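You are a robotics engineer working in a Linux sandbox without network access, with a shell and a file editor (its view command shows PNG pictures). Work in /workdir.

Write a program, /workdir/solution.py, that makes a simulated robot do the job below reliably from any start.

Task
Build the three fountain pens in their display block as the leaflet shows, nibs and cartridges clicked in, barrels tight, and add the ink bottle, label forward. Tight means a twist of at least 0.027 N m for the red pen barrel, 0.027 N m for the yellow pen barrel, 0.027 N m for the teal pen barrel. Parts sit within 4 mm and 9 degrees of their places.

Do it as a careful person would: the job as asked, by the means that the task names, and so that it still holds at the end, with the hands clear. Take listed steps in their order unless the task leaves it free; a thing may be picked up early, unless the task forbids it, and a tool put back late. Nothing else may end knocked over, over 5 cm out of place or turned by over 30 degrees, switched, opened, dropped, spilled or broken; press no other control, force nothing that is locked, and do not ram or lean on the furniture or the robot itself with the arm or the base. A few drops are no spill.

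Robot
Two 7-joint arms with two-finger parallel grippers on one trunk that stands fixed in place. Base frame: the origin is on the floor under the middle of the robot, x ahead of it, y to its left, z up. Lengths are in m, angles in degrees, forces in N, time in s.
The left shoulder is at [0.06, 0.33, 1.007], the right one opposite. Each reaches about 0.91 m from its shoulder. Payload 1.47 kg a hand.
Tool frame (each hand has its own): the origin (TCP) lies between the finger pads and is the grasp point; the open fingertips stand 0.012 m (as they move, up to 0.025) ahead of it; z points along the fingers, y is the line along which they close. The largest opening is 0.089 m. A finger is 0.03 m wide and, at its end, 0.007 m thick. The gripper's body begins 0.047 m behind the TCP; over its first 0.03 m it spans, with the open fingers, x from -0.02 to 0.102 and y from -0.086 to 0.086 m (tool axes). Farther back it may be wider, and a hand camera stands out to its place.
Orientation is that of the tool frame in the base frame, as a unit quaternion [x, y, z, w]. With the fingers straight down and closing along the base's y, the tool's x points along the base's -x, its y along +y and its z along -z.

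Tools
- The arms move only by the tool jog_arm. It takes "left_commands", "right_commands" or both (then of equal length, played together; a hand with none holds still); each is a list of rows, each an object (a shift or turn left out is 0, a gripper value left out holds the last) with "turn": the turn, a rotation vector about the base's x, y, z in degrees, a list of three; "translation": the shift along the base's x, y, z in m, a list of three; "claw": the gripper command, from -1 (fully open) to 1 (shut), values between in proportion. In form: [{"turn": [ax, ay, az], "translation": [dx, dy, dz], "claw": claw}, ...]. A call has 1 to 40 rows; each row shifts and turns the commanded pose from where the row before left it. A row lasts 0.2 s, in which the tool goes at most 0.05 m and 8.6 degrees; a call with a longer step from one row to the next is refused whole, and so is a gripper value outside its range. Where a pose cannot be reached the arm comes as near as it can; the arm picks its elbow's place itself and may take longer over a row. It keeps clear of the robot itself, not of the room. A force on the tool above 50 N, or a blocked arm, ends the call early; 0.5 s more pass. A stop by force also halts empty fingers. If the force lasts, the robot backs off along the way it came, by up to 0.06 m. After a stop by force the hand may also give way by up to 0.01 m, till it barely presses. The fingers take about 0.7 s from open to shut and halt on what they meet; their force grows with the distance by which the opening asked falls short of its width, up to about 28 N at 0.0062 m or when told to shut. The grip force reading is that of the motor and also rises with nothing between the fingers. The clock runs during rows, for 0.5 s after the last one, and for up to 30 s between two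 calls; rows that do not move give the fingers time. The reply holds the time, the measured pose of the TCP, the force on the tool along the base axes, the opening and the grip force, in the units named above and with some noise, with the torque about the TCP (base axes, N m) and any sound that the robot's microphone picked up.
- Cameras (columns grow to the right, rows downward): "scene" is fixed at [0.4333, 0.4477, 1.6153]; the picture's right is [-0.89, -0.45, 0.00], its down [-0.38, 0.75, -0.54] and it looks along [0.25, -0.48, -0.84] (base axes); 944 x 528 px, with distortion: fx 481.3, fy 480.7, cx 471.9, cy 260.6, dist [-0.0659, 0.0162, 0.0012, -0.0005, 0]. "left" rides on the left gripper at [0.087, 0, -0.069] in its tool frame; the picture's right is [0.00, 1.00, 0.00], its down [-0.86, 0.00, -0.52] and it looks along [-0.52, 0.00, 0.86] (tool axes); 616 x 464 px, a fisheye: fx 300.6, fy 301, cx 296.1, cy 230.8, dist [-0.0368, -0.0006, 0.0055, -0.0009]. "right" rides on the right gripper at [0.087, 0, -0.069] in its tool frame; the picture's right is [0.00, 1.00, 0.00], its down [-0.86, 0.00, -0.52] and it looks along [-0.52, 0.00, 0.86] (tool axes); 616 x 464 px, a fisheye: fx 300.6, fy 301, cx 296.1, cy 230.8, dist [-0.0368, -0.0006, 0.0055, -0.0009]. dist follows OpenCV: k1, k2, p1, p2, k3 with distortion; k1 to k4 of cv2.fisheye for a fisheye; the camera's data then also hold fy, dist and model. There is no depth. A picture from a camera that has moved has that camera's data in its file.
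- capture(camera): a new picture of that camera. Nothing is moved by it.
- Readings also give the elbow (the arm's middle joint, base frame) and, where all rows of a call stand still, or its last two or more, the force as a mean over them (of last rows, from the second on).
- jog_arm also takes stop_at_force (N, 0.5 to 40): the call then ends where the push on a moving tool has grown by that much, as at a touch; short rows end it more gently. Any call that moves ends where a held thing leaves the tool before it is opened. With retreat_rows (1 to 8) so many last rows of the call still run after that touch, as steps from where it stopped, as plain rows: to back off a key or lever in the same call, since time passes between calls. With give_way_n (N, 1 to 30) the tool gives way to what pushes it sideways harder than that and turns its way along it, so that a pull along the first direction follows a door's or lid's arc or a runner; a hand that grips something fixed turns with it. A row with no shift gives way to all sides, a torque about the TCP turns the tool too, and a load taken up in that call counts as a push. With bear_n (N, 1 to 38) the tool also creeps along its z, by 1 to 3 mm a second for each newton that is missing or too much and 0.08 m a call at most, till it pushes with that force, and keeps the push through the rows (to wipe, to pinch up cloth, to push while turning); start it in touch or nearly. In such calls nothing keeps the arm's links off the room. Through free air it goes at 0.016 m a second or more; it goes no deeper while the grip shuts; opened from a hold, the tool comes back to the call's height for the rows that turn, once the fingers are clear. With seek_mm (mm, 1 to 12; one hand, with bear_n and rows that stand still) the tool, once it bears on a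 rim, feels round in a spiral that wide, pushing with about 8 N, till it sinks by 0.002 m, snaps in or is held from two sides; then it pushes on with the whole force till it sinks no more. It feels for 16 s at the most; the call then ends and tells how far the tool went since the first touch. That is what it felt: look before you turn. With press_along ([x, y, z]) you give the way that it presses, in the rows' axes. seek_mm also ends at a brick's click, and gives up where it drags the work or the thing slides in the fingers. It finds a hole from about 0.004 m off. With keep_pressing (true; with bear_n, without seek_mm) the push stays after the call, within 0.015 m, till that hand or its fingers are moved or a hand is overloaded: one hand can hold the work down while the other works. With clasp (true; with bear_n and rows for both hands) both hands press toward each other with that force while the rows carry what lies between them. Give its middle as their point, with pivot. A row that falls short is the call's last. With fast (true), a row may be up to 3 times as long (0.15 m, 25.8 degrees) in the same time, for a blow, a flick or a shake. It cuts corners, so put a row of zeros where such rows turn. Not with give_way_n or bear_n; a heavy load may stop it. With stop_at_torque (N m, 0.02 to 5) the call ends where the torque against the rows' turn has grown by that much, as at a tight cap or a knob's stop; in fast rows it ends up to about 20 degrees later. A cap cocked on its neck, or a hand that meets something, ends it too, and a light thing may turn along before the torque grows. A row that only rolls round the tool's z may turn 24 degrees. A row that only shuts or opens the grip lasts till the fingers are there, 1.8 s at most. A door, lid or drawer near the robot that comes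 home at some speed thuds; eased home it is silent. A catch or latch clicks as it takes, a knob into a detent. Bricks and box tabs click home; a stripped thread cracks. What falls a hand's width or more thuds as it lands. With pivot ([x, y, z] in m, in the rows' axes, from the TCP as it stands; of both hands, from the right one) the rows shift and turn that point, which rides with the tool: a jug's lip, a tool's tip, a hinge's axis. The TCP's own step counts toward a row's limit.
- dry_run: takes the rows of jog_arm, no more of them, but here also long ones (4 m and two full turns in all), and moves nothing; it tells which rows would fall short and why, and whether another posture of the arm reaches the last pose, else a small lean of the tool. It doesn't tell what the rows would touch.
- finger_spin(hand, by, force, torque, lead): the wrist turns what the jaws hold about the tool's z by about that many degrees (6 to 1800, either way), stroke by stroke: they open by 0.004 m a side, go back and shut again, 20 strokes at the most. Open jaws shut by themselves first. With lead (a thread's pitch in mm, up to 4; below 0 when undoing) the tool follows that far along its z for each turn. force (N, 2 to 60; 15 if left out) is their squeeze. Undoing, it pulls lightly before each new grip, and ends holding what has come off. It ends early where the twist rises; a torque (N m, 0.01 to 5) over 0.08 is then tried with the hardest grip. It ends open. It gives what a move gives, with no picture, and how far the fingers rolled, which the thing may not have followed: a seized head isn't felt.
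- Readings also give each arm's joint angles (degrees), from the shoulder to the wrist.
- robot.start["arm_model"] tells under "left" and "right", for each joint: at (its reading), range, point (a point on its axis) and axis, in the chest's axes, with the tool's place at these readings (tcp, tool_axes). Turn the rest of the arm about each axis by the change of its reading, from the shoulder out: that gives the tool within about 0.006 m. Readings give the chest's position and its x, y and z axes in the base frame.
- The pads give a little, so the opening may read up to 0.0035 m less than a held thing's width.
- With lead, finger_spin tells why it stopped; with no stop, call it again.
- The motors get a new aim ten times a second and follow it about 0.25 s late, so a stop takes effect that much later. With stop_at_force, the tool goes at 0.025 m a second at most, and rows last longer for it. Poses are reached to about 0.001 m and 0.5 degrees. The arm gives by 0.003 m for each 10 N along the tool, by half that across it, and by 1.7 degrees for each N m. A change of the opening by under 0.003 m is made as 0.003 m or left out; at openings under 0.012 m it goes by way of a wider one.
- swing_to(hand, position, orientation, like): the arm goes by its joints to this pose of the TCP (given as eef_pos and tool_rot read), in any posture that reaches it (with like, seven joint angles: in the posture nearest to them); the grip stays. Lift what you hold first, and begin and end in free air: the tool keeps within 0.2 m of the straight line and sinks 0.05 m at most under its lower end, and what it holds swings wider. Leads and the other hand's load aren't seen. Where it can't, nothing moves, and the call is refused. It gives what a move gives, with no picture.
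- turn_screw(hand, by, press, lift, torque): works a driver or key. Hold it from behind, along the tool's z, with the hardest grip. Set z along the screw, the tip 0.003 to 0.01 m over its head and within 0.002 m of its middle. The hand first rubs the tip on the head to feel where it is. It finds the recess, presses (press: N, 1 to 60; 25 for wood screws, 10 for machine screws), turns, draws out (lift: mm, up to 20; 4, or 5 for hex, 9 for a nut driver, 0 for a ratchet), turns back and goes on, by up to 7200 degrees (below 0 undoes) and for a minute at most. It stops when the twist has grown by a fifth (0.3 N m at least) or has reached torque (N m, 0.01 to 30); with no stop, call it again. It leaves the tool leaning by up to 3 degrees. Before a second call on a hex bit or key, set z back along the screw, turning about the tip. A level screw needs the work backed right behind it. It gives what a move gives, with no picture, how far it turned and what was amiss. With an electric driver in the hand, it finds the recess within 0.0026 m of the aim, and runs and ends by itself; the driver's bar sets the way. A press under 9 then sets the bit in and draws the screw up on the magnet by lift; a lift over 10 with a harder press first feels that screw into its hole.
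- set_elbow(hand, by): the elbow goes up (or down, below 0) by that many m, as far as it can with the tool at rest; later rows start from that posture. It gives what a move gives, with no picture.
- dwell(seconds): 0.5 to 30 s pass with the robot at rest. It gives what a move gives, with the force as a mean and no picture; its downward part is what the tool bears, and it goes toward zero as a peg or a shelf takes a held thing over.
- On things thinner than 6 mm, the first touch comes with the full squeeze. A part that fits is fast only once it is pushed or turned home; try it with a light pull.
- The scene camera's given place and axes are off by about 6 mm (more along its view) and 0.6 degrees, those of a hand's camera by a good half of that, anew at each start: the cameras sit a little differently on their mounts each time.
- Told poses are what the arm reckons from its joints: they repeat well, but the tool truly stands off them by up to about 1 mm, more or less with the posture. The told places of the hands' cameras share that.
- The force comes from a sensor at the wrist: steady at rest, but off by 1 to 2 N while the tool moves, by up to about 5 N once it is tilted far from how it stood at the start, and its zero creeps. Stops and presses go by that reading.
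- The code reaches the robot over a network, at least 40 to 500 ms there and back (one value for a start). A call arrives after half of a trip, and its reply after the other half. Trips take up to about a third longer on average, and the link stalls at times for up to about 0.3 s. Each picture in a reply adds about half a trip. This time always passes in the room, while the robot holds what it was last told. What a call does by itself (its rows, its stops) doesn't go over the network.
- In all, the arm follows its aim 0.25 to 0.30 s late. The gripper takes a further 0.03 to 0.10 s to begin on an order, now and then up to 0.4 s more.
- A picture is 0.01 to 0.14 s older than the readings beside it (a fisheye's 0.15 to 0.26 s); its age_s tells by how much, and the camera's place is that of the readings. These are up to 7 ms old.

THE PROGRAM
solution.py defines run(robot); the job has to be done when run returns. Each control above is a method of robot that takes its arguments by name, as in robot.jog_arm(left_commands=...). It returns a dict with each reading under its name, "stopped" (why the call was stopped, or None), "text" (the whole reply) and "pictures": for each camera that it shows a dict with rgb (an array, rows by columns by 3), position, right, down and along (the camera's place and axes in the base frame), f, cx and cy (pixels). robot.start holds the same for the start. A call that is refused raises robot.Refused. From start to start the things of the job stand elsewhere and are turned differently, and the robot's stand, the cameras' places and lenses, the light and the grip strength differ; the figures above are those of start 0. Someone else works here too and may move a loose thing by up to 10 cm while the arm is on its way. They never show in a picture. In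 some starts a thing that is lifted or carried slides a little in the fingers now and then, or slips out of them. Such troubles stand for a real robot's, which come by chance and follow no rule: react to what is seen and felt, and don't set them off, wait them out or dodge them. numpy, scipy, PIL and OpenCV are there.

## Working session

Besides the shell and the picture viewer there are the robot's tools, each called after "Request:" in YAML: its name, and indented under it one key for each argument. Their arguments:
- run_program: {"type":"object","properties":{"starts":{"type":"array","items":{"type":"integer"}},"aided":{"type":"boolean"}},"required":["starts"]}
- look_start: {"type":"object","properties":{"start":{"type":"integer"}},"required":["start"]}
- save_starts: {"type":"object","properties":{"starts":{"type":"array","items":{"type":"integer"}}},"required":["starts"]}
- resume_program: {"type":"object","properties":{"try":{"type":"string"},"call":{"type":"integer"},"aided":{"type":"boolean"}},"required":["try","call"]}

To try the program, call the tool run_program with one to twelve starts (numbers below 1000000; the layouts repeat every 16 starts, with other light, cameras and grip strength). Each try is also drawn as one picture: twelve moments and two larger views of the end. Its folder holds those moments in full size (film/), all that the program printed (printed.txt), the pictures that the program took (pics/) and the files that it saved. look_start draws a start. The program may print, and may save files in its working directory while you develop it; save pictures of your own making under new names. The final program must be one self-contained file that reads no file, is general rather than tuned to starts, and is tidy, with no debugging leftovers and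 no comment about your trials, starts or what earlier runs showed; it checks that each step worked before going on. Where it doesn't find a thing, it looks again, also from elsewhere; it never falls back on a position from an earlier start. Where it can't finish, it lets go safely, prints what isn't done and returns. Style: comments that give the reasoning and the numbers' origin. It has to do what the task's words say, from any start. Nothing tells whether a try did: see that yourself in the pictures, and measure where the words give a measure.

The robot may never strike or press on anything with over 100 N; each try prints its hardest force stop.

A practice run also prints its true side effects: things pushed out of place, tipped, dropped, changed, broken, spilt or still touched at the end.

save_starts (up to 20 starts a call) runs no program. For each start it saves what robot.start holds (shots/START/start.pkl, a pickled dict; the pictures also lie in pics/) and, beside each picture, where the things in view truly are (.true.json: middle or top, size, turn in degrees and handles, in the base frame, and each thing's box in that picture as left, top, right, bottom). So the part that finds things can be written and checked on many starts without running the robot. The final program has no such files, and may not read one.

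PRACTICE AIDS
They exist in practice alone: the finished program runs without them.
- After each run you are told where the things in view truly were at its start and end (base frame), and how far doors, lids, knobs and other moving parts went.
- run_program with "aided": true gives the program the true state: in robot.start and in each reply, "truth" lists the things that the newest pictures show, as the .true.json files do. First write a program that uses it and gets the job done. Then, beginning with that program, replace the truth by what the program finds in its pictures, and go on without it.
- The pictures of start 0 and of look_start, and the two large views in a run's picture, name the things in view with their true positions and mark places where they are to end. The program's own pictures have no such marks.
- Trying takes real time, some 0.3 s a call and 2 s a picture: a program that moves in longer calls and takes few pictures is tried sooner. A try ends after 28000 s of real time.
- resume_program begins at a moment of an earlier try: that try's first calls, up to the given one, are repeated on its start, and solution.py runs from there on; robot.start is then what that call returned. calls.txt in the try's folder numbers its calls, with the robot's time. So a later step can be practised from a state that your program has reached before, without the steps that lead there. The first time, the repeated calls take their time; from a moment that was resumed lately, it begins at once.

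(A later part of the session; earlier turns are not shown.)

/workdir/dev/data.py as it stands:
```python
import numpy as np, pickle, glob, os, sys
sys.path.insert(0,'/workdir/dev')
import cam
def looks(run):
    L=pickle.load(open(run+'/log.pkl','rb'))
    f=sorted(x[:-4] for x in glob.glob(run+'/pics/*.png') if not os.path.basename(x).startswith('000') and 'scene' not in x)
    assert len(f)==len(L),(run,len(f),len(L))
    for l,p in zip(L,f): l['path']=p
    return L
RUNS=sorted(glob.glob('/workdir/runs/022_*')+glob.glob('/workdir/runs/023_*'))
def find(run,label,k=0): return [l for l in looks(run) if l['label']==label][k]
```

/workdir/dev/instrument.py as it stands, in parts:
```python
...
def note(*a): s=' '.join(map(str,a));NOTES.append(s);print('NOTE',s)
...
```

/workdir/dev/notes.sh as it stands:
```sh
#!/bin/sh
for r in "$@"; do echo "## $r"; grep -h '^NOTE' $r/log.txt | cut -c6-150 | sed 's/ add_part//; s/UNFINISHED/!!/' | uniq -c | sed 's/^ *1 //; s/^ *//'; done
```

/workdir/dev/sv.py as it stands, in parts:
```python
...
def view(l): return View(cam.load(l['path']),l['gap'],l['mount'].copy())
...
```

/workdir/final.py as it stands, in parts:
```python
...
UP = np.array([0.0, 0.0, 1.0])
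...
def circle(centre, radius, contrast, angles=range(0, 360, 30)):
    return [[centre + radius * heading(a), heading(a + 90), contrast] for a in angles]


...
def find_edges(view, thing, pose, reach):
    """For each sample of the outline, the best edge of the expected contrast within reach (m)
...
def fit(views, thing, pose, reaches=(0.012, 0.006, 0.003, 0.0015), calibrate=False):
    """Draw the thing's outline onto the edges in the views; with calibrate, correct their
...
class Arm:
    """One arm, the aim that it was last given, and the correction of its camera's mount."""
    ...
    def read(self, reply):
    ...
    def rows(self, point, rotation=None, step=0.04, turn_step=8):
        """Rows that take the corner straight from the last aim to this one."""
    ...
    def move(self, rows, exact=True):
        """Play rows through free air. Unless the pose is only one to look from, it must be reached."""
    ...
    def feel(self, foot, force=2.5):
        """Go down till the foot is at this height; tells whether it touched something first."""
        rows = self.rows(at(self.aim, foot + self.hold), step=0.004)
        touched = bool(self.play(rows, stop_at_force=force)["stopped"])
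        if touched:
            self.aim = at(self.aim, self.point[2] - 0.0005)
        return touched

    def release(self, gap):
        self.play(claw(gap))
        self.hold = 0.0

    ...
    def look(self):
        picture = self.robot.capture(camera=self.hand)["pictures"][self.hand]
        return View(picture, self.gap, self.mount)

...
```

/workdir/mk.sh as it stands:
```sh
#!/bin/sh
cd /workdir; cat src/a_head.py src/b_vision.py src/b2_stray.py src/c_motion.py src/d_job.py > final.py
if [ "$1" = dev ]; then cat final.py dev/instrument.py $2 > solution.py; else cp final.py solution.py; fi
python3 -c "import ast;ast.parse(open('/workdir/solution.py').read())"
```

```bash
cd /workdir; dev/notes.sh runs/047_start3 runs/047_start7 runs/047_start8 runs/047_start11 | grep -v "saw . cap\|last look" | sed 's/; the commanded.*//; s/  */ /g' | cut -c1-100 | awk '/^saw/{n++; if(n>3) next} !/^saw/{n=0} {print}' | grep -v "^saw.*err \[ *-*[012]\. *-*[012]\. *-*[012]\.\].*XX" | head -190
```

```text
## runs/047_start3
DROP teal nib peck [ 0.753 -0.026 0.853]
!! teal nib it slipped from the fingers
saw t nib 0.65 [ 0.753 -0.025 0.811] az 31 tilt 3 err [ 1. -1. 2.] T -72.0 0
RECOVERED teal nib in pen
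DROP yellow nib lift [0.642 0.301 0.827]
!! yellow nib the held thing left the tool
saw y nib 0.58 [0.643 0.3 0.787] az 142 tilt 4 err [ 1. -1. 2.] T -61.0 0
RECOVERED yellow nib in slot
DROP red nib hover [0.699 0.082 0.853]
!! red nib the held thing left the tool
saw r nib 0.57 [0.668 0.1 0.78 ] az -28 tilt 74 err [2. 1. 1.] T -104.0 84
Grip l aside -10 lean 60 skew 0.03 lev 44
saw r nib 0.67 [0.567 0.236 0.749] az 77 tilt 75 err [-2. 1. 2.] T -2.0 84
Grip l aside 90 lean -15 skew 0.01 up 60
saw r nib 0.60 [0.708 0.2 0.788] az -158 tilt 1 err [-0. 0. 3.] T -76.0 0
RECOVERED red nib in slot
DROP teal cartridge carry [ 0.731 -0.226 0.853]
!! teal cartridge the held thing left the tool
saw t cartridge 0.68 [ 0.73 -0.227 0.771] az 160 tilt 1 err [1. 0. 2.] T -133.0 0
RECOVERED teal cartridge in slot
DROP red barrel carry [ 0.702 -0.171 0.963]
!! red barrel the held thing left the tool
saw r barrel 0.63 [ 0.718 -0.216 0.801] az 165 tilt 0 err [0. 0. 1.] T -115.0 0
Grip r aside 0 lean 35 skew 0.01 up 34
saw r barrel 0.64 [ 0.919 -0.46 0.758] az 72 tilt 73 err [-7. 5. 10.] T -33.0 90
saw r barrel 0.54 [ 0.919 -0.464 0.762] az 72 tilt 66 err [-7. 1. 14.] T -33.0 90
!! red barrel there is no room for the fingers where it lies
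saw r barrel 0.55 [ 0.918 -0.47 0.756] az -109 tilt 110 err [-8. -5. 8.] T -33.0 90
saw r barrel 0.29 [ 0.783 -0.101 0.781] az 29 tilt 85 err [-143. 364. 33.] T -33.0 90
saw r barrel 0.35 [0.685 0.114 0.758] az 32 tilt 76 err [-241. 579. 10.] T -33.0 90
!! red barrel there is no room for the fingers where it lies
saw r barrel 0.55 [ 0.919 -0.47 0.758] az -107 tilt 113 err [-7. -5. 10.] T -33.0 90
saw r barrel 0.30 [ 0.782 -0.101 0.78 ] az 27 tilt 87 err [-144. 364. 32.] T -33.0 90
saw r barrel 0.34 [0.686 0.113 0.756] az 29 tilt 79 err [-240. 578. 8.] T -33.0 90
!! red barrel there is no room for the fingers where it lies
saw r barrel 0.56 [ 0.918 -0.469 0.759] az -108 tilt 115 err [-8. -4. 11.] T -33.0 90
!! red barrel there is no room for the fingers where it lies
saw r barrel 0.55 [ 0.919 -0.464 0.762] az 73 tilt 65 err [-7. 1. 14.] T -33.0 90
saw r barrel 0.33 [0.67 0.097 0.78 ] az -154 tilt 99 err [-256. 562. 32.] T -33.0 90
saw r barrel 0.32 [0.682 0.11 0.754] az -153 tilt 82 err [-244. 575. 6.] T -33.0 90
!! red barrel the right hand fell short
!! red barrel there is no room for the fingers where it lies
saw r barrel 0.53 [ 0.919 -0.47 0.758] az -107 tilt 113 err [-7. -5. 10.] T -33.0 90
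!! red barrel the right hand fell short
saw r barrel 0.33 [0.669 0.095 0.782] az -158 tilt 106 err [-257. 560. 34.] T -33.0 90
saw r barrel 0.35 [0.685 0.114 0.758] az 32 tilt 77 err [-241. 579. 10.] T -33.0 90
saw r barrel 0.28 [0.724 0.1 0.779] az -59 tilt 90 err [-202. 565. 31.] T -33.0 90
!! red barrel there is no room for the fingers where it lies
saw r barrel 0.55 [ 0.919 -0.464 0.763] az 73 tilt 65 err [-7. 1. 15.] T -33.0 90
saw r barrel 0.30 [ 0.782 -0.101 0.78 ] az 28 tilt 86 err [-144. 364. 32.] T -33.0 90
saw r barrel 0.35 [0.685 0.114 0.758] az 31 tilt 77 err [-241. 579. 10.] T -33.0 90
!! red barrel there is no room for the fingers where it lies
FAILED red barrel
DROP yellow barrel lift [ 0.723 -0.36 0.823]
!! yellow barrel the held thing left the tool
saw y barrel 0.63 [ 0.723 -0.361 0.788] az 136 tilt 0 err [ 1. -1. 3.] T -124.0 0
RECOVERED yellow barrel in slot
DROP teal barrel carry [ 0.709 -0.126 0.963]
!! teal barrel the held thing left the tool
saw t barrel 0.74 [ 0.868 -0.181 0.75 ] az -90 tilt 88 err [-0. 2. 2.] T -178.0 90
saw t barrel 0.77 [ 0.869 -0.182 0.748] az -88 tilt 88 err [1. 1. 0.] T -178.0 90
EndToEnd r aside -10 lean 35 skew 0.14 lev 35
saw t barrel 0.78 [ 0.609 -0.293 0.749] az -86 tilt 87 err [1. 1. 1.] T 4.0 90
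Grip r aside -95 lean -20 skew 0.01 up 67
!! teal barrel it was not between the fingers
saw t barrel 0.77 [ 0.539 -0.3 0.75 ] az -84 tilt 86 err [0. 1. 2.] T -174.0 90
saw t barrel 0.78 [ 0.54 -0.301 0.749] az -84 tilt 87 err [1. 0. 1.] T -174.0 90
Grip r aside -90 lean -20 skew 0.04 up 67
saw t barrel 0.56 [ 0.783 -0.256 0.784] az -159 tilt 1 err [ 1. 0. -1.] T -129.0 0
RECOVERED teal barrel in slot
## runs/047_start7
DROP teal nib hover [ 0.769 -0.045 0.854]
!! teal nib the held thing left the tool
saw t nib 0.50 [ 0.77 -0.089 0.773] az -120 tilt 154 err [149. -97. 26.] T 122.0 84
saw t nib 0.65 [0.623 0.007 0.747] az -157 tilt 90 err [ 2. -1. -0.] T 122.0 84
Grip l aside -120 lean -25 skew 0.17 up 65
saw t nib 0.64 [0.579 0.161 0.785] az 165 tilt 1 err [-0. -1. 0.] T -71.0 0
RECOVERED teal nib in slot
DROP yellow cartridge lift [ 0.702 -0.317 0.803]
!! yellow cartridge the held thing left the tool
saw y cartridge 0.63 [ 0.702 -0.318 0.77 ] az 120 tilt 3 err [ 0. -2. 1.] T -75.0 0
RECOVERED yellow cartridge in slot
DROP red barrel hover [0.798 0.073 0.915]
!! red barrel the held thing left the tool
saw r barrel 0.64 [ 0.899 -0.003 0.749] az 143 tilt 86 err [-4. 1. 1.] T 53.0 90
saw r barrel 0.73 [ 0.899 -0.003 0.752] az 144 tilt 85 err [-4. 1. 4.] T 53.0 90
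!! red barrel there is no room for the fingers where it lies
saw r barrel 0.72 [ 0.9 -0.005 0.751] az 140 tilt 97 err [-3. -1. 3.] T 53.0 90
!! red barrel there is no room for the fingers where it lies
saw r barrel 0.73 [ 0.898 -0.003 0.754] az 145 tilt 81 err [-5. 1. 6.] T 53.0 90
!! red barrel there is no room for the fingers where it lies
saw r barrel 0.73 [ 0.898 -0.005 0.754] az 145 tilt 81 err [-5. -1. 6.] T 53.0 90
!! red barrel there is no room for the fingers where it lies
saw r barrel 0.73 [ 0.9 -0.005 0.752] az 140 tilt 95 err [-3. -1. 4.] T 53.0 90
!! red barrel there is no room for the fingers where it lies
saw r barrel 0.72 [ 0.9 -0.005 0.752] az 140 tilt 96 err [-3. -1. 4.] T 53.0 90
!! red barrel there is no room for the fingers where it lies
saw r barrel 0.73 [ 0.901 -0.005 0.752] az 139 tilt 96 err [-2. -1. 4.] T 53.0 90
!! red barrel there is no room for the fingers where it lies
FAILED red barrel
DROP yellow barrel hover [0.757 0.001 0.917]
!! yellow barrel the held thing left the tool
saw y barrel 0.54 [ 0.632 -0.078 0.753] az 131 tilt 80 err [-5. 3. 5.] T 46.0 90
saw y barrel 0.77 [ 0.638 -0.082 0.75 ] az -45 tilt 84 err [ 1. -1. 2.] T 46.0 90
Grip r aside -60 lean 0 skew 0.22 lev -5
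saw y barrel 0.77 [ 0.591 -0.291 0.748] az -85 tilt 88 err [ 2. -1. -0.] T 5.0 90
Grip r aside -95 lean -20 skew 0.01 up 68
saw y barrel 0.65 [ 0.776 -0.362 0.788] az 146 tilt 1 err [ 1. -2. 3.] T 162.0 0
RECOVERED yellow barrel in slot
DROP teal barrel carry [ 0.735 -0.21 0.964]
!! teal barrel the held thing left the tool
saw t barrel 0.76 [ 0.756 -0.28 0.767] az -75 tilt 89 err [ 1. 0. -1.] T 14.0 90
saw t barrel 0.76 [ 0.756 -0.28 0.767] az -76 tilt 89 err [ 1. -0. -1.] T 14.0 90
Grip r aside -65 lean 35 skew 0.31 lev 34
saw t barrel 0.78 [ 0.589 -0.291 0.749] az -86 tilt 88 err [ 0. -2. 1.] T 4.0 90
Grip r aside -95 lean -20 skew 0.01 up 68
saw t barrel 0.73 [ 0.759 -0.15 0.749] az 167 tilt 89 err [ 1. -2. 1.] T -103.0 90
saw t barrel 0.68 [ 0.759 -0.151 0.751] az 167 tilt 87 err [ 1. -3. 3.] T -103.0 90
!! teal barrel there is no room for the fingers where it lies
saw t barrel 0.71 [ 0.758 -0.15 0.751] az 168 tilt 86 err [-0. -2. 3.] T -103.0 90
!! teal barrel there is no room for the fingers where it lies
saw t barrel 0.70 [ 0.759 -0.15 0.75 ] az 167 tilt 88 err [ 1. -2. 2.] T -103.0 90
!! teal barrel there is no room for the fingers where it lies
saw t barrel 0.71 [ 0.758 -0.15 0.751] az 167 tilt 86 err [ 0. -2. 3.] T -103.0 90
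!! teal barrel there is no room for the fingers where it lies
saw t barrel 0.71 [ 0.759 -0.151 0.75 ] az 167 tilt 88 err [ 1. -3. 2.] T -103.0 90
!! teal barrel there is no room for the fingers where it lies
saw t barrel 0.71 [ 0.758 -0.15 0.75 ] az 168 tilt 88 err [-0. -2. 2.] T -103.0 90
!! teal barrel there is no room for the fingers where it lies
saw t barrel 0.70 [ 0.759 -0.15 0.751] az 167 tilt 87 err [ 1. -2. 3.] T -103.0 90
!! teal barrel there is no room for the fingers where it lies
FAILED teal barrel
## runs/047_start8
DROP teal nib peck [ 0.709 -0.045 0.854]
!! teal nib it slipped from the fingers
saw t nib 0.71 [ 0.71 -0.041 0.81 ] az 60 tilt 2 err [2. 1. 1.] T -69.0 0
RECOVERED teal nib in pen
DROP yellow nib carry [0.615 0.049 0.853]
!! yellow nib the held thing left the tool
saw y nib 0.73 [ 0.597 -0.001 0.749] az -146 tilt 76 err [-2. -3. 2.] T -55.0 84
saw y nib 0.75 [0.599 0.003 0.748] az -147 tilt 84 err [0. 1. 1.] T -55.0 84
Grip l aside -119 lean -20 skew 0.04 up 64
saw y nib 0.58 [0.604 0.285 0.785] az 103 tilt 2 err [ 1. -3. -0.] T 104.0 0
RECOVERED yellow nib in slot
!! yellow nib it does not click
saw y nib 0.67 [ 0.709 -0.028 0.781] az -23 tilt 76 err [ 1. -4. 2.] T -132.0 84
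!! yellow nib there is no room for the fingers where it lies
saw y nib 0.61 [ 0.711 -0.025 0.781] az -24 tilt 75 err [ 3. -1. 2.] T -132.0 84
!! yellow nib there is no room for the fingers where it lies
saw y nib 0.59 [ 0.711 -0.024 0.781] az -22 tilt 86 err [ 3. -0. 2.] T -132.0 84
!! yellow nib there is no room for the fingers where it lies
saw y nib 0.59 [ 0.71 -0.024 0.781] az -22 tilt 87 err [2. 0. 2.] T -132.0 84
!! yellow nib there is no room for the fingers where it lies
saw y nib 0.59 [ 0.711 -0.024 0.781] az -22 tilt 75 err [ 3. -0. 2.] T -132.0 84
!! yellow nib there is no room for the fingers where it lies
saw y nib 0.59 [ 0.711 -0.025 0.781] az -23 tilt 75 err [ 3. -1. 2.] T -132.0 84
!! yellow nib there is no room for the fingers where it lies
FAILED yellow nib
DROP teal cartridge carry [ 0.636 -0.075 0.865]
!! teal cartridge the held thing left the tool
saw t cartridge 0.66 [ 0.631 -0.073 0.765] az -2 tilt 1 err [0. 2. 1.] T -100.0 0
Grip r aside 0 lean 35 skew 0.01 up 35
saw t cartridge 0.71 [ 0.75 -0.242 0.771] az -142 tilt 1 err [2. 1. 2.] T -118.0 0
RECOVERED teal cartridge in slot
## runs/047_start11
DROP teal nib carry [ 0.679 -0.009 0.854]
!! teal nib the held thing left the tool
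saw t nib 0.56 [ 0.739 -0.094 0.771] az -35 tilt 122 err [75. 34. 24.] T -173.0 84
saw t nib 0.54 [ 0.735 -0.113 0.773] az 30 tilt 143 err [71. 15. 26.] T -173.0 84
Grip l aside 0 lean 25 skew 0.05 lev 57
!! teal nib the left hand fell short
saw t nib 0.54 [ 0.735 -0.113 0.773] az 33 tilt 143 err [71. 15. 26.] T -173.0 84
saw t nib 0.58 [ 0.74 -0.093 0.771] az -32 tilt 114 err [76. 35. 24.] T -173.0 84
saw t nib 0.54 [ 0.735 -0.113 0.772] az 33 tilt 144 err [71. 15. 25.] T -173.0 84
Grip l aside 0 lean 35 skew 0.01 lev 59
!! teal nib it was not between the fingers
saw t nib 0.54 [ 0.735 -0.113 0.773] az 30 tilt 142 err [71. 15. 26.] T -173.0 84
saw t nib 0.55 [ 0.738 -0.112 0.772] az 5 tilt 127 err [74. 16. 25.] T -173.0 84
saw t nib 0.54 [ 0.735 -0.114 0.773] az 37 tilt 142 err [71. 14. 26.] T -173.0 84
Grip r aside -10 lean 20 skew 0.03 lev 57
!! teal nib it was not between the fingers
saw t nib 0.54 [ 0.735 -0.113 0.772] az 34 tilt 140 err [71. 15. 25.] T -173.0 84
saw t nib 0.67 [ 0.665 -0.13 0.748] az 94 tilt 95 err [ 1. -2. 1.] T -173.0 84
saw t nib 0.75 [ 0.665 -0.129 0.746] az 101 tilt 85 err [ 1. -1. -1.] T -173.0 84
Grip l aside -40 lean 45 skew 0.00 lev 49
saw t nib 0.75 [0.57 0.312 0.749] az -91 tilt 88 err [-1. 1. 2.] T -7.0 83
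Grip l aside -90 lean -25 skew 0.04 up 63
saw t nib 0.66 [0.683 0.23 0.787] az -149 tilt 1 err [ 0. -0. 2.] T 63.0 0
RECOVERED teal nib in slot
```

```bash
cd /workdir; for s in 2 13; do f=runs/047_start$s/log.txt; n=$(grep -n "does not go in" $f | head -1 | cut -d: -f1); sed -n "$((n-162)),${n}p" $f | grep "feel" | sed 's/.* p \[\([^]]*\)\].*/\1/' | awk '{printf "%.1f ", ($3-0.87)*1000} END{print ""}'; done; f=runs/047_start13/log.txt; n=$(grep -n "does not go in" $f | head -1 | cut -d: -f1); sed -n "$((n-163)),+12p" $f | cut -c1-190 | sed 's/^[a-z_0-9\/]*\/\([a-z_]*\/[a-z_0-9]*\) /\1 /'; sed -n "$((n+1)),+2p" $f | cut -c1-190; python3 - <<'E'
import pickle,glob,numpy as np
out=[]
for r in sorted(glob.glob('/workdir/runs/047_*')+glob.glob('/workdir/runs/037_*')):
    txt=open(r+'/log.txt').read().split('\n');step='';z=[]
    for l in txt:
        if l.startswith('====='):
            if z: out.append((r[-11:],step,z))
            step=l[6:];z=[]
        if 'barrel' in step and 'insert/peck/feel' in l[:60]: z.append(float(l.split('foot')[1].split()[0]))
for r,s,z in out:
    if len(z)>3: print(r,s[:8],np.round((np.array(z[:14])-0.829)*1000,1),len(z),round(z[-1],4))
E
```

```text
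6.2 8.4 8.3 8.5 8.7 8.4 8.5 8.7 8.6 8.3 8.3 8.6 8.3 8.4 8.6 8.7 8.5 8.6 8.4 8.4 8.4 8.5 8.0 8.5 8.6 8.8 8.4 8.6 8.7 8.6 8.7 8.6 8.5 8.7 8.0 8.5 8.7 8.4 8.5 8.8 8.8 8.6 8.9 8.8 8.9 8.6 8.9 9.0 8.7 9.0 8.7 8.8 8.9 8.9 9.0 9.0 9.2 9.0 9.1 9.1 9.3 9.0 9.4 9.1 9.3 9.1 9.4 8.8 9.3 9.4 9.3 9.5 9.5 9.2 9.4 9.1 9.4 9.2 9.5 
7.3 7.4 7.2 7.4 7.5 7.4 6.5 8.9 9.0 8.9 9.1 8.8 8.8 9.1 8.7 8.8 8.8 9.0 9.0 8.8 8.9 8.9 8.9 8.9 8.9 8.9 9.0 8.9 8.9 8.8 8.9 8.9 8.8 9.0 9.0 8.8 9.0 8.9 9.1 9.0 8.9 9.2 8.9 9.0 9.2 9.1 9.1 9.3 9.1 9.2 9.0 9.1 9.0 9.2 9.1 9.0 9.1 9.2 9.2 9.3 9.4 9.2 9.5 9.4 9.5 9.3 9.6 9.3 9.4 9.2 9.4 9.6 9.3 9.4 9.5 9.5 9.4 9.4 
feel/_play2 r 773.5 p [0.7008 0.0745 0.8774] foot 0.8292 e [0.3 0.  7.2] F [-0.5, 0.2, 0.7] M [0.01, -0.08, -0.02] g 0.0156 28.3 q [36 42 -5 79  6 29 -4] STOP 
peck/_play2 r 774.7 p [0.7017 0.074  0.8829] foot 0.8347 e [-0.   0.4  0.5] F [-0.5, 0.2, -0.6] M [-0.02, -0.1, -0.03] g 0.0156 27.8 q [36 42 -5 78  6 30 -4]  
feel/_play2 r 776.1 p [0.7018 0.074  0.8773] foot 0.8291 e [0.1 0.3 7.1] F [-0.5, 0.0, 0.5] M [0.01, -0.06, -0.01] g 0.0156 27.9 q [36 42 -5 78  6 29 -4] STOP 
peck/_play2 r 777.3 p [0.7014 0.0754 0.8829] foot 0.8347 e [-0.1 -0.2  0.6] F [-0.4, 0.1, -0.3] M [0.0, -0.06, 0.0] g 0.0156 28.1 q [36 42 -5 78  6 30 -3]  
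feel/_play2 r 778.7 p [0.7021 0.0757 0.8774] foot 0.8292 e [0.6 0.1 7.2] F [-0.4, 0.2, 0.6] M [-0.01, -0.06, -0.02] g 0.0156 27.7 q [36 42 -5 78  6 30 -3] STOP 
peck/_play2 r 779.9 p [0.7026 0.0744 0.8828] foot 0.8346 e [-0.2 -0.2  0.4] F [-0.5, 0.4, -0.3] M [-0.04, -0.07, -0.04] g 0.0156 27.5 q [36 42 -5 78  6 30 -3]  
feel/_play2 r 781.3 p [0.7034 0.0749 0.8772] foot 0.8290 e [0.7 0.3 7. ] F [-0.6, 0.1, 0.8] M [0.01, -0.06, -0.02] g 0.0156 27.9 q [36 43 -5 78  6 30 -3] STOP 
peck/_play2 r 782.5 p [0.7012 0.0755 0.8828] foot 0.8346 e [0.5 0.1 0.6] F [-0.4, 0.2, -0.4] M [-0.01, -0.07, -0.02] g 0.0156 27.7 q [36 42 -5 78  6 30 -3]  
feel/_play2 r 783.9 p [0.7014 0.0759 0.8774] foot 0.8292 e [0.5 0.4 7.2] F [-0.6, 0.1, 0.9] M [0.0, -0.07, -0.02] g 0.0156 27.9 q [36 42 -5 78  6 30 -3] STOP 
peck/_play2 r 785.1 p [0.7011 0.0732 0.8824] foot 0.8342 e [ 0.1 -0.2  0. ] F [-0.4, 0.2, -0.3] M [-0.01, -0.07, -0.01] g 0.0156 28.4 q [36 42 -5 79  6 30 -3]  
feel/_play2 r 786.6 p [0.7013 0.0739 0.8775] foot 0.8293 e [0.4 0.5 7.3] F [-0.3, 0.1, 0.4] M [0.0, -0.04, -0.01] g 0.0156 27.9 q [36 42 -5 79  6 29 -3] STOP 
peck/_play2 r 787.8 p [0.7028 0.0737 0.8827] foot 0.8345 e [ 0.1 -0.1  0.2] F [-0.6, 0.3, -0.4] M [-0.02, -0.09, -0.03] g 0.0156 28.1 q [36 42 -5 78  5 30 -3]  
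feel/_play2 r 789.2 p [0.703  0.0742 0.8774] foot 0.8292 e [0.3 0.4 7.2] F [-0.6, 0.0, 0.6] M [-0.01, -0.06, -0.01] g 0.0156 27.8 q [36 42 -5 78  5 29 -3] STOP 
rt/fetch/stand_in/sight/stand_off/_play2 r 1005.3 p [ 0.6784 -0.2661  0.8778] foot 0.8279 e [10.5  0.5 27.8] F [-0.2, -0.4, 30.2] M [-0.08, -0.09, -0.01] g 0.0156 28.2 q [ 13  17  -6 121   9
rt/fetch/stand_in/sight/stand_off/_play2 r 1006.3 p [ 0.6784 -0.2661  0.8778] foot 0.8279 e [10.5  0.5 27.8] F [0.1, -0.2, 29.7] M [-0.07, -0.14, -0.02] g 0.0156 27.6 q [ 13  17  -6 121   9 
  SEARCH FlatRack [ 0.719  -0.2639  9.9955] 0.77
037_start49 red barr [-0.2 -0.1 -0.1 -0.3  0.  -6.5] 6 0.8225
037_start49 yellow b [-0.3 -0.2  0.  -0.2  0.1 -0.1  0.2  0.1  0.2 -0.1 -0.2  0.1 -0.1  0. ] 18 0.8225
037_start55 red barr [-0.3 -0.2 -0.2 -0.2 -6.5] 5 0.8225
037_start56 red barr [ 0.  -0.2 -0.1 -0.3 -6.4] 5 0.8226
037_start64 red barr [-0.1 -0.1  0.1  0.1 -0.1  0.   0.1 -0.2  0.  -0.1 -6.6] 11 0.8224
037_start64 yellow b [ 0.3  0.3  0.3  0.4  0.3  0.2  0.4 -6.2] 8 0.8228
037_start65 red barr [-0.3 -0.3 -0.4 -0.1 -6.7] 5 0.8223
037_start65 yellow b [30.9 31.   0.2  0.7  0.2  0.3  0.6  0.3  0.3  0.5  0.6  0.4  0.5  0.3] 24 0.8229
037_start65 teal bar [30.4 30.4  0.   0.2  0.  -0.2  0.   0.1  0.1  0.1 -0.3 -0.2  0.   0.1] 22 0.8225
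037_start66 red barr [ 0.2  0.1  0.1  0.2 -6.3] 5 0.8227
037_start66 yellow b [ 0.   0.2 -0.1 -6.5] 4 0.8225
037_start68 teal bar [-0.4 -0.4 -0.3 -0.2 -0.3 -0.2 -0.4 -0.6 -0.4 -0.4 -0.3 -0.5 -6.8] 13 0.8222
037_start69 red barr [-1.4 -1.4 -1.4 -1.4 -7.6] 5 0.8214
037_start70 teal bar [ 0.1 -0.1  0.   0.   0.  -0.1 -0.1 -6.5] 8 0.8225
047_start13 red barr [ 0.3  0.2  0.1  0.2  0.   0.2  0.3  0.2 -0.7  1.7  0.6  0.5  0.7  0.4] 81 0.8223
047_start13 teal bar [-0.1 -0.1 -0.3  0.  -0.2  0.1 -0.1  0.1 -6.4] 9 0.8226
/047_start2 red barr [ 0.1 -0.8  1.4  0.4  0.6  0.8  0.5  0.6  0.8  0.7  0.4  0.4  0.7  0.4] 80 0.8296
/047_start2 teal bar [ 0.1 -0.1  0.   0.   0.   0.2  0.   0.1 -0.1  0.2 -0.1 -6.3] 12 0.8227
/047_start7 yellow b [-0.3 -0.5 -0.3 -0.2  1.7  0.5 -0.8  0.4  0.3 -7.4] 10 0.8216
/047_start8 teal bar [0.1 0.1 0.  0.1 0.4 0.1 0.2 0.  0.  0.3 0.1 0.  0.2 0.1] 20 0.8226
/047_start9 red barr [ 0.   0.1  0.2 -0.1 -6.3] 5 0.8227
/047_start9 yellow b [ 0.1  0.2  0.3  0.1 -6.1] 5 0.8229
/047_start9 teal bar [ 0.2  0.2  0.2  0.2  0.2  0.1  0.3  0.2  0.4  0.4  0.1  0.1  0.3 -6. ] 14 0.823
```

```bash
cd /workdir; f=runs/047_start13/log.txt; n=$(grep -n "does not go in" $f | head -1 | cut -d: -f1); sed -n "$((n-162)),${n}p" $f | grep "feel" | sed -n 6,11p | cut -c1-130|sed 's/^[a-z_0-9\/]*\/\([a-z_]*\/[a-z_0-9]*\) /\1 /'; grep -n " 79[0-9]\.[0-9]" runs/047_start13/calls.txt | cut -c1-120 | head -12; sed -n 1,3p runs/047_start13/calls.txt | cut -c1-200
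```

```text
feel/_play2 r 789.2 p [0.703  0.0742 0.8774] foot 0.8292 e [0.3 0.4 7.2] F [-0.6, 0.0, 0.6] M [-0.01, -
feel/_play2 r 791.8 p [0.7004 0.0753 0.8765] foot 0.8283 e [0.3 0.1 6.3] F [-1.1, 0.1, -0.4] M [-0.01, 
feel/_play2 r 794.5 p [0.7006 0.0744 0.8789] foot 0.8307 e [0.4 0.4 8.7] F [-0.3, 1.2, 0.4] M [0.11, -0
feel/_play2 r 797.0 p [0.7018 0.0734 0.879 ] foot 0.8296 e [-0.1  0.1  7.6] F [-0.6, 1.3, 0.2] M [0.18,
feel/_play2 r 799.6 p [0.7024 0.0745 0.8789] foot 0.8295 e [-0.1 -0.3  7.5] F [-0.6, 0.3, 0.1] M [0.05,
feel/_play2 r 802.2 p [0.703  0.076  0.8791] foot 0.8297 e [0.2 0.4 7.7] F [-0.6, 0.2, 0.1] M [0.0, -0.
446:446 790.4 s jog_arm
447:447 791.8 s jog_arm
448:448 793.2 s jog_arm
449:449 794.5 s jog_arm
450:450 795.7 s jog_arm
451:451 797.0 s jog_arm
452:452 798.2 s jog_arm
453:453 799.6 s jog_arm
1 3.8 s swing_to
2 7.4 s swing_to
3 8.2 s jog_arm
```

```bash
cd /workdir; cat > dev/x8.py <<'E'

def _run(robot):
    arm=Arm(robot,'right');arm.hold=0.048
    def show(w):
        arm.look();note(w,arm.point.round(4),arm.force,*[(TR['red '+p]['centre'],TR['red '+p]['tilt']) for p in('pen barrel','nib unit')])
    show('start')
    arm.move(arm.rows(arm.aim+0.005*UP,step=0.01),False);show('lifted')
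    arm.feel(0.822);show('felt')
    arm.feel(0.822,6);show('pushed')
    arm.release(0.023);show('released')
E
./mk.sh dev dev/x8.py
```

```text
(no output)
```

Request:
resume_program:
  try: "047_start13"
  call: 447
  aided: true

```text
start 13: the program ran to its end; ended at 797 s after 9 calls; force stops 0; side effects: none; picture: runs/048_start13/film.png
truly, at the start (base frame, m): pen display block middle [0.711, -0.015, 0.756], turned -85.0 degrees; red pen cap middle [0.709, 0.289, 0.775], turned -61.0 degrees; yellow pen cap middle [0.738, 0.237, 0.775], turned -61.0 degrees; teal pen cap middle [0.68, 0.341, 0.775], turned -61.0 degrees; square ink bottle middle [0.586, -0.099, 0.77], turned -78.0 degrees; red nib unit middle [0.684, 0.206, 0.785], turned -61.0 degrees; red ink cartridge middle [0.701, -0.328, 0.769], turned -80.0 degrees; red pen barrel middle [0.75, -0.259, 0.785], turned -80.0 degrees; yellow nib unit middle [0.626, 0.311, 0.785], turned -61.0 degrees; yellow ink cartridge middle [0.69, -0.269, 0.769], turned -80.0 degrees; yellow pen barrel middle [0.76, -0.318, 0.785], turned -80.0 degrees; teal nib unit middle [0.655, 0.259, 0.785], turned -61.0 degrees; teal ink cartridge middle [0.68, -0.21, 0.769], turned -80.0 degrees; teal pen barrel middle [0.739, -0.2, 0.785], turned -80.0 degrees; pen parts rack middle [0.684, 0.275, 0.765], turned -61.0 degrees
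truly, at the end (base frame, m): pen display block middle [0.711, -0.015, 0.756], turned -85.0 degrees; red pen cap middle [0.701, 0.074, 0.781], turned -85.0 degrees; yellow pen cap middle [0.706, 0.015, 0.781], turned -85.0 degrees; teal pen cap middle [0.711, -0.045, 0.781], turned -82.0 degrees; square ink bottle middle [0.586, -0.099, 0.77], turned -78.0 degrees; red nib unit middle [0.702, 0.074, 0.808], turned -84.0 degrees; red ink cartridge middle [0.702, 0.074, 0.836], turned -29.0 degrees; red pen barrel middle [0.702, 0.074, 0.863], turned 107.0 degrees; yellow nib unit middle [0.707, 0.015, 0.808], turned 49.0 degrees; yellow ink cartridge middle [0.707, 0.015, 0.836], turned -56.0 degrees; yellow pen barrel middle [0.76, -0.318, 0.785], turned -80.0 degrees; teal nib unit middle [0.712, -0.045, 0.808], turned -85.0 degrees; teal ink cartridge middle [0.712, -0.045, 0.836], turned -68.0 degrees; teal pen barrel middle [0.739, -0.2, 0.785], turned -80.0 degrees; pen parts rack middle [0.683, 0.275, 0.765], turned -60.0 degrees; leaflet middle [1.031, 0.04, 0.873], turned -89.0 degrees
start [0.7004 0.075  0.8765] [-1.1  0.1 -0.4] ([0.703, 0.076, 0.868], 1) ([0.703, 0.075, 0.813], 1)
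lifted [0.7003 0.0754 0.8822] [-0.6  0.  -0.6] ([0.702, 0.076, 0.874], 1) ([0.703, 0.075, 0.819], 1)
felt [0.7002 0.0752 0.8787] [-0.4  0.2  0. ] ([0.702, 0.076, 0.871], 1) ([0.703, 0.075, 0.816], 1)
pushed [0.7006 0.0757 0.8783] [-0.4 -0.5 -0.1] ([0.703, 0.076, 0.87], 1) ([0.702, 0.075, 0.815], 1)
released [0.7003 0.0756 0.8783] [-0.5  0.1 -0.2] ([0.702, 0.074, 0.863], 0) ([0.702, 0.074, 0.808], 0) NOTE released [0.7003 0.0756 0.8783] [-0.5  0.1 -0.2] ([0.702, 0.074, 0.863], 0) ([0.702, 0.074, 0.8
```

```bash
cd /workdir; short() { cut -c1-210 | sed 's/^[a-z_0-9\/]*\/\([a-z_]*\/[a-z_0-9]*\) /\1 /; s/M \[[^]]*\]//; s/\/_play2//'; }; f=runs/047_start3/log.txt; n=$(grep -n "UNFINISHED teal barrel add_part it was not" $f | head -1 | cut -d: -f1); sed -n "$((n-7)),${n}p" $f | short; f=runs/047_start13/log.txt; n=$(grep -n "UNFINISHED teal barrel add_part it was not" $f | tail -1 | cut -d: -f1); sed -n "$((n-7)),${n}p" $f | short;  f=runs/047_start8/log.txt; n=$(grep -n "does not click" $f | head -1 | cut -d: -f1); m=$(head -$n $f | grep -n RECOVERED | tail -1 | cut -d: -f1); sed -n "$((m+5)),$((m+26))p" $f | short
```

```text
go_home r 2510.0 p [ 0.555  -0.3003  0.9949] foot 0.9949 e [ 0.  -0.3 -0.1] F [1.3, -1.2, 0.6]  g 0.0889 0.0 q [ -4 -10   8 125   0  45   4]  
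NOTE   Grip r aside -95 lean -20 skew 0.01 up 67
release r 2512.6 p [ 0.5552 -0.3002  0.9952] foot 0.9952 e [ 0.2 -0.1  0.2] F [1.5, -0.9, 0.5]  g 0.0275 0.1 q [ -4 -10   8 125   0  45   4]  
take r 2517.2 p [ 0.6093 -0.2832  0.7891] foot 0.7891 e [ 0.8 -0.1  0.7] F [1.2, -1.2, 0.9]  g 0.0275 0.0 q [ -7  29   4 106  24  50  67]  
feel r 2520.4 p [ 0.6089 -0.2834  0.751 ] foot 0.7510 e [ 0.1 -0.2  2.5] F [0.6, -1.5, 1.1]  g 0.0275 0.0 q [ -9  34   6 106  24  46  66] STOP 
take r 2521.3 p [ 0.6089 -0.2831  0.7523] foot 0.7523 e [ 0.1  0.1 -0. ] F [1.1, -1.3, 0.8]  g 0.0275 0.1 q [ -9  33   6 106  24  46  66]  
take r 2522.6 p [ 0.6088 -0.283   0.7523] foot 0.7523 e [-0.   0.2 -0. ] F [1.1, -1.0, 0.6]  g 0.0 22.9 q [ -9  33   6 106  24  46  66]  
NOTE UNFINISHED teal barrel add_part it was not between the fingers
go_home r 2023.3 p [ 0.5549 -0.3002  0.9957] foot 0.9957 e [-0.1 -0.2  0.7] F [0.0, -0.3, -0.4]  g 0.0239 0.1 q [ 16 -10 -12 125  -5  45   7]  
NOTE   Grip r aside -95 lean -25 skew 0.00 up 65
release r 2024.8 p [ 0.555  -0.3002  0.9952] foot 0.9952 e [ 0.  -0.2  0. ] F [0.2, 0.2, -0.2]  g 0.027 0.1 q [ 16 -10 -12 125  -5  45   7]  
take r 2029.4 p [ 0.5896 -0.2796  0.7877] foot 0.7877 e [ 1.  -0.1  0.2] F [0.2, 0.0, 0.2]  g 0.027 0.0 q [  8  29 -16 108  40  56  54]  
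feel r 2032.2 p [ 0.5883 -0.2793  0.7538] foot 0.7538 e [-0.5  0.2  6.4] F [0.1, -0.1, 0.4]  g 0.027 0.3 q [  8  33 -14 109  42  52  51] STOP 
take r 2033.0 p [ 0.5882 -0.2792  0.7557] foot 0.7557 e [-0.6  0.3  0.6] F [0.1, 0.0, 0.0]  g 0.027 0.2 q [  8  32 -14 109  42  53  51]  
take r 2033.9 p [ 0.5892 -0.2795  0.7557] foot 0.7557 e [ 0.6 -0.1  0.4] F [-0.1, 0.0, 0.0]  g 0.0 22.8 q [  8  33 -14 108  42  53  51]  
NOTE UNFINISHED teal barrel add_part it was not between the fingers
  LOC 68 SteppedRack True [ 0.6582  0.2489 27.0396] err [-1.8 -2.1  0. ]
stand_off l 494.8 p [0.5331 0.3191 0.8506] foot 0.8506 e [0.2 0.4 0.4] F [0.6, -1.3, 0.8]  g 0.0297 0.0 q [ 18  -3 -15 145  48  14 -67]  
  SEARCH SteppedRack [ 0.6586  0.2493 27.0301] 0.63
  LOC 69 SteppedRack True [ 0.6586  0.2493 27.0301] err [-1.4 -1.7  0. ]
take l 496.7 p [0.6018 0.2882 0.8128] foot 0.8128 e [-0.1  0.4 -0.2] F [0.8, -1.1, 1.2]  g 0.0297 0.1 q [ 16  15  -9 130  58  13 -72]  
feel l 498.0 p [0.6017 0.2878 0.7974] foot 0.7974 e [-0.2 -0.1  0.4] F [0.9, -1.1, 0.9]  g 0.0297 0.1 q [ 14  17  -7 129  63  12 -77]  
take l 499.2 p [0.6017 0.2879 0.7975] foot 0.7975 e [-0.2 -0.   0.5] F [1.1, -0.7, 0.9]  g 0.0109 27.6 q [ 14  17  -7 129  63  11 -77]  
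fetch l 500.4 p [0.6013 0.2873 0.8271] foot 0.7936 e [-0.6 -0.6  0.1] F [0.6, -1.0, 0.5]  g 0.0109 28.0 q [ 17  12 -11 131  53  14 -67]  
stand_off l 504.2 p [0.6133 0.0408 0.8529] foot 0.8194 e [-0.8 -0.1 -0.6] F [0.9, -1.1, 0.6]  g 0.0109 27.8 q [ 43  21 -15 118  18  12 -13]  
  SEARCH Block [ 0.6954 -0.019  24.3038] 0.8
  LOC 70 Block True [ 0.6954 -0.019  24.3038] err [-0.6 -4.   0.3]
stand_off l 506.1 p [0.6127 0.0454 0.8532] foot 0.8197 e [ 0.1  0.7 -0.3] F [0.9, -1.0, 0.7]  g 0.0109 27.6 q [ 42  21 -14 118  18  12 -13]  
  SEARCH Block [ 0.6986 -0.0214 24.1339] 0.5
  LOC 71 Block True [ 0.6985 -0.0213 24.1281] err [ 2.5 -6.3  0.1]
insert l 507.6 p [0.6865 0.0061 0.8525] foot 0.8190 e [ 0.2  0.  -1. ] F [0.5, -1.6, 0.9]  g 0.0109 27.9 q [ 39  35 -13  96  17  20 -12]  
feel l 509.0 p [0.6861 0.0057 0.8453] foot 0.8118 e [-0.2 -0.4 23.8] F [0.8, -1.2, 1.7]  g 0.0109 27.9 q [ 39  35 -12  97  18  19 -12] STOP 
peck l 511.0 p [0.6866 0.0063 0.852 ] foot 0.8185 e [-0.1 -0.7  1.5] F [0.8, -1.0, 0.6]  g 0.0109 28.0 q [ 39  35 -13  96  17  20 -12]  
feel l 512.3 p [0.687  0.0068 0.8453] foot 0.8118 e [ 0.3  0.1 23.8] F [0.8, -1.0, 1.0]  g 0.0109 27.7 q [ 38  35 -12  96  17  20 -12] STOP 
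peck l 513.5 p [0.6849 0.0068 0.8506] foot 0.8171 e [-0.   0.2  0.1] F [1.0, -1.0, 0.6]  g 0.0109 28.4 q [ 39  34 -13  97  17  20 -12]  
feel l 514.9 p [0.6848 0.0062 0.8453] foot 0.8118 e [-0.1 -0.4 23.8] F [0.9, -1.1, 1.7]  g 0.0109 28.1 q [ 38  35 -12  97  17  19 -12] STOP 
peck l 516.1 p [0.6871 0.0047 0.8513] foot 0.8178 e [-0.2 -0.3  0.8] F [1.0, -1.1, 0.5]  g 0.0109 27.5 q [ 39  35 -12  96  17  20 -11]  
feel l 518.2 p [0.6884 0.0042 0.8309] foot 0.7974 e [ 1.2 -0.6  9.4] F [0.7, -1.1, 0.7]  g 0.0109 28.2 q [ 38  37 -11  96  18  18 -12] STOP 
```

```bash
cd /workdir; grep "LOC.*Block" runs/047_start8/log.txt | awk '{printf "%s %s %s %s | ", $2,$(NF-2),$(NF-1),$NF}' | sed 's/err//g; s/[][]//g' | cut -c1-900; echo; grep "FIT Block" runs/047_start8/log.txt; ls runs/047_start8/pics | sed -n 1,4p;  ls runs/047_start8/pics | wc -l; cat dev/sv.py | head -30
```

```text
1 3.4 -9.4 0.4 | 8 -2.5 -2.2 0.4 | 16 2.4 -3.2 0.3 | 17 -2.4 -0.3 0.4 | 18 -2.1 -2.4 0.3 | 22 1.5 2.6 0.6 | 24 2.5 -6.1 0.2 | 25 1.6 -3.4 0.3 | 29 0.4 -4.8 0.3 | 32 3.1 -8.3 0.4 | 33 -1.7 -1.6 0.4 | 34 -2.3 -1.7 0.4 | 38 -0.3 -2.1 0.4 | 40 0.9 -3.5 0.3 | 43 1.9 1.1 0.4 | 48 2.2 0.3 0.5 | 49 2. 0.5 0.5 | 53 3.3 2.1 0.6 | 58 -0.1 -3.3 0.3 | 62 1.6 2.3 0.3 | 67 0.6 -8.2 0.1 | 70 -0.6 -4. 0.3 | 71 2.5 -6.3 0.1 | 74 1.6 1.1 0.5 | 79 1.8 -4.5 0.4 | 82 1.7 1.1 0.4 | 87 2.7 0. 0.5 | 90 1.3 1.3 0.4 | 95 1.5 0.7 0.5 | 98 1.6 0.9 0.5 | 103 2.1 1.9 0.6 | 106 1.6 1. 0.4 | 111 1.5 1.5 0.5 | 114 1.5 1. 0.5 | 119 1.7 -0.9 0.5 | 121 1.2 -8.4 0.3 | 122 2. -5.9 0.4 | 124 2.7 -0.4 0.6 | 125 1.6 0.9 0.5 | 129 1.5 0.9 0.5 | 134 2.9 3. 0.5 | 139 1.7 2.6 0.5 | 141 2.1 1.3 0.6 | 143 0.8 0.9 0.5 | 145 2.7 0.9 0.5 | 146 1.6 0.7 0.6 | 

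  FIT Block [ 0.6951 -0.0182 24.3315] 0.75 [-0.5758  1.2615  5.3501  2.4013 -2.8079  0.4804]
  FIT Block [ 0.6975 -0.0128 24.5319] 0.77 [-1.719  -3.2879 -2.2019 -0.5221  0.6542  0.8626]
000_left.json
000_left.png
000_right.json
000_right.png
300
import sys;sys.path.insert(0,'/workdir/dev')
from data import *
exec(''.join(open('/workdir/src/%s.py'%n).read() for n in('a_head','b_vision','b2_stray','c_motion','d_job')))
np.set_printoptions(precision=3,suppress=True,linewidth=170)
TN={'cap':'pen cap','nib':'nib unit','cartridge':'ink cartridge','barrel':'pen barrel'}
PN={p.name:p for p in PARTS}
def view(l): return View(cam.load(l['path']),l['gap'],l['mount'].copy())
def cases(pattern):
    for r in sorted(glob.glob('/workdir/runs/'+pattern)):
        if not os.path.exists(r+'/log.pkl'): continue
        L=looks(r)
        for i,l in enumerate(L):
            if 'stray' in l: yield r.split('/')[-1],i,L[i-3:i+1],l['stray']
def truth(ls,s): return ls[-1]['truth'].get(s['colour']+' '+TN[s['part']])
def crops(ls,s,res=None,half=50,S=3):
    t=truth(ls,s);f,a,_=res or s['result'];row=[]
    for l in ls:
        v=view(l);p=v.pixels(np.array(t['centre'])).astype(int);p=np.clip(p,0,[615,463])
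        im=np.pad(v.lens['rgb'],((half,half),(half,half),(0,0)))[p[1]:p[1]+2*half,p[0]:p[0]+2*half]
        im=cv2.resize(im,None,fx=S,fy=S,interpolation=cv2.INTER_CUBIC)
        for k,q in enumerate(v.pixels(np.array([f,f+a*PN[s['part']].length]))):
            cv2.circle(im,tuple(((q-p+half+0.5)*S).astype(int)),2,[(0,0,255),(0,255,0)][k],-1)
        row.append(im)
    return np.hstack(row)
```

```bash
cd /workdir; cat dev/data.py; cat > dev/t30.py <<'E'
exec(open('/workdir/dev/sv.py').read())
from PIL import Image
L=looks(sys.argv[1]);ims=[]
for i in map(int,sys.argv[2:]):
    l=L[i];v=view(l);v.mount[:]=L[-1 if L[-1]['hand']==l['hand'] else max(k for k,x in enumerate(L) if x['hand']==l['hand'])]['mount']
    t=l['truth']['pen display block'];pose,sup=fit([v],Block,np.array([*t['centre'][:2],t['yaw']+90]),(0.006,0.003,0.0015))
    print(i,l['label'],((pose-[*t['centre'][:2],t['yaw']+90])*[1000,1000,1]).round(1),round(sup,2))
    pl,px,nn,w,_=find_edges(v,Block,pose,0.0015);im=cv2.resize(v.lens['rgb'],None,fx=1.6,fy=1.6,interpolation=cv2.INTER_CUBIC)
    for p,k in zip(px,w): cv2.circle(im,tuple(((p+.5)*1.6).astype(int)),1,(0,255,0) if k>0.4 else (255,0,255),-1)
    ims.append(im[20:460,60:900])
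Image.fromarray(np.vstack([np.hstack(ims[k:k+2]) for k in range(0,len(ims),2)])).save('/tmp/a.png')
E
python3 dev/t30.py /workdir/runs/047_start8 2 3 4 5 70 71
```

```text
import numpy as np, pickle, glob, os, sys
sys.path.insert(0,'/workdir/dev')
import cam
def looks(run):
    L=pickle.load(open(run+'/log.pkl','rb'))
    f=sorted(x[:-4] for x in glob.glob(run+'/pics/*.png') if not os.path.basename(x).startswith('000') and 'scene' not in x)
    assert len(f)==len(L),(run,len(f),len(L))
    for l,p in zip(L,f): l['path']=p
    return L
RUNS=sorted(glob.glob('/workdir/runs/022_*')+glob.glob('/workdir/runs/023_*'))
def find(run,label,k=0): return [l for l in looks(run) if l['label']==label][k]
2 survey [-0.4 -3.   0.2] 0.79
3 survey [-1.3 -3.1  0.3] 0.84
4 survey [-0.6 -2.7  0.3] 0.64
5 survey [-1.3 -3.7  0.4] 0.77
70 add_part/fetch/insert/sight [-0.6 -4.   0.3] 0.8
71 add_part/fetch/insert/sight [ 2.5 -6.2  0.1] 0.51
```

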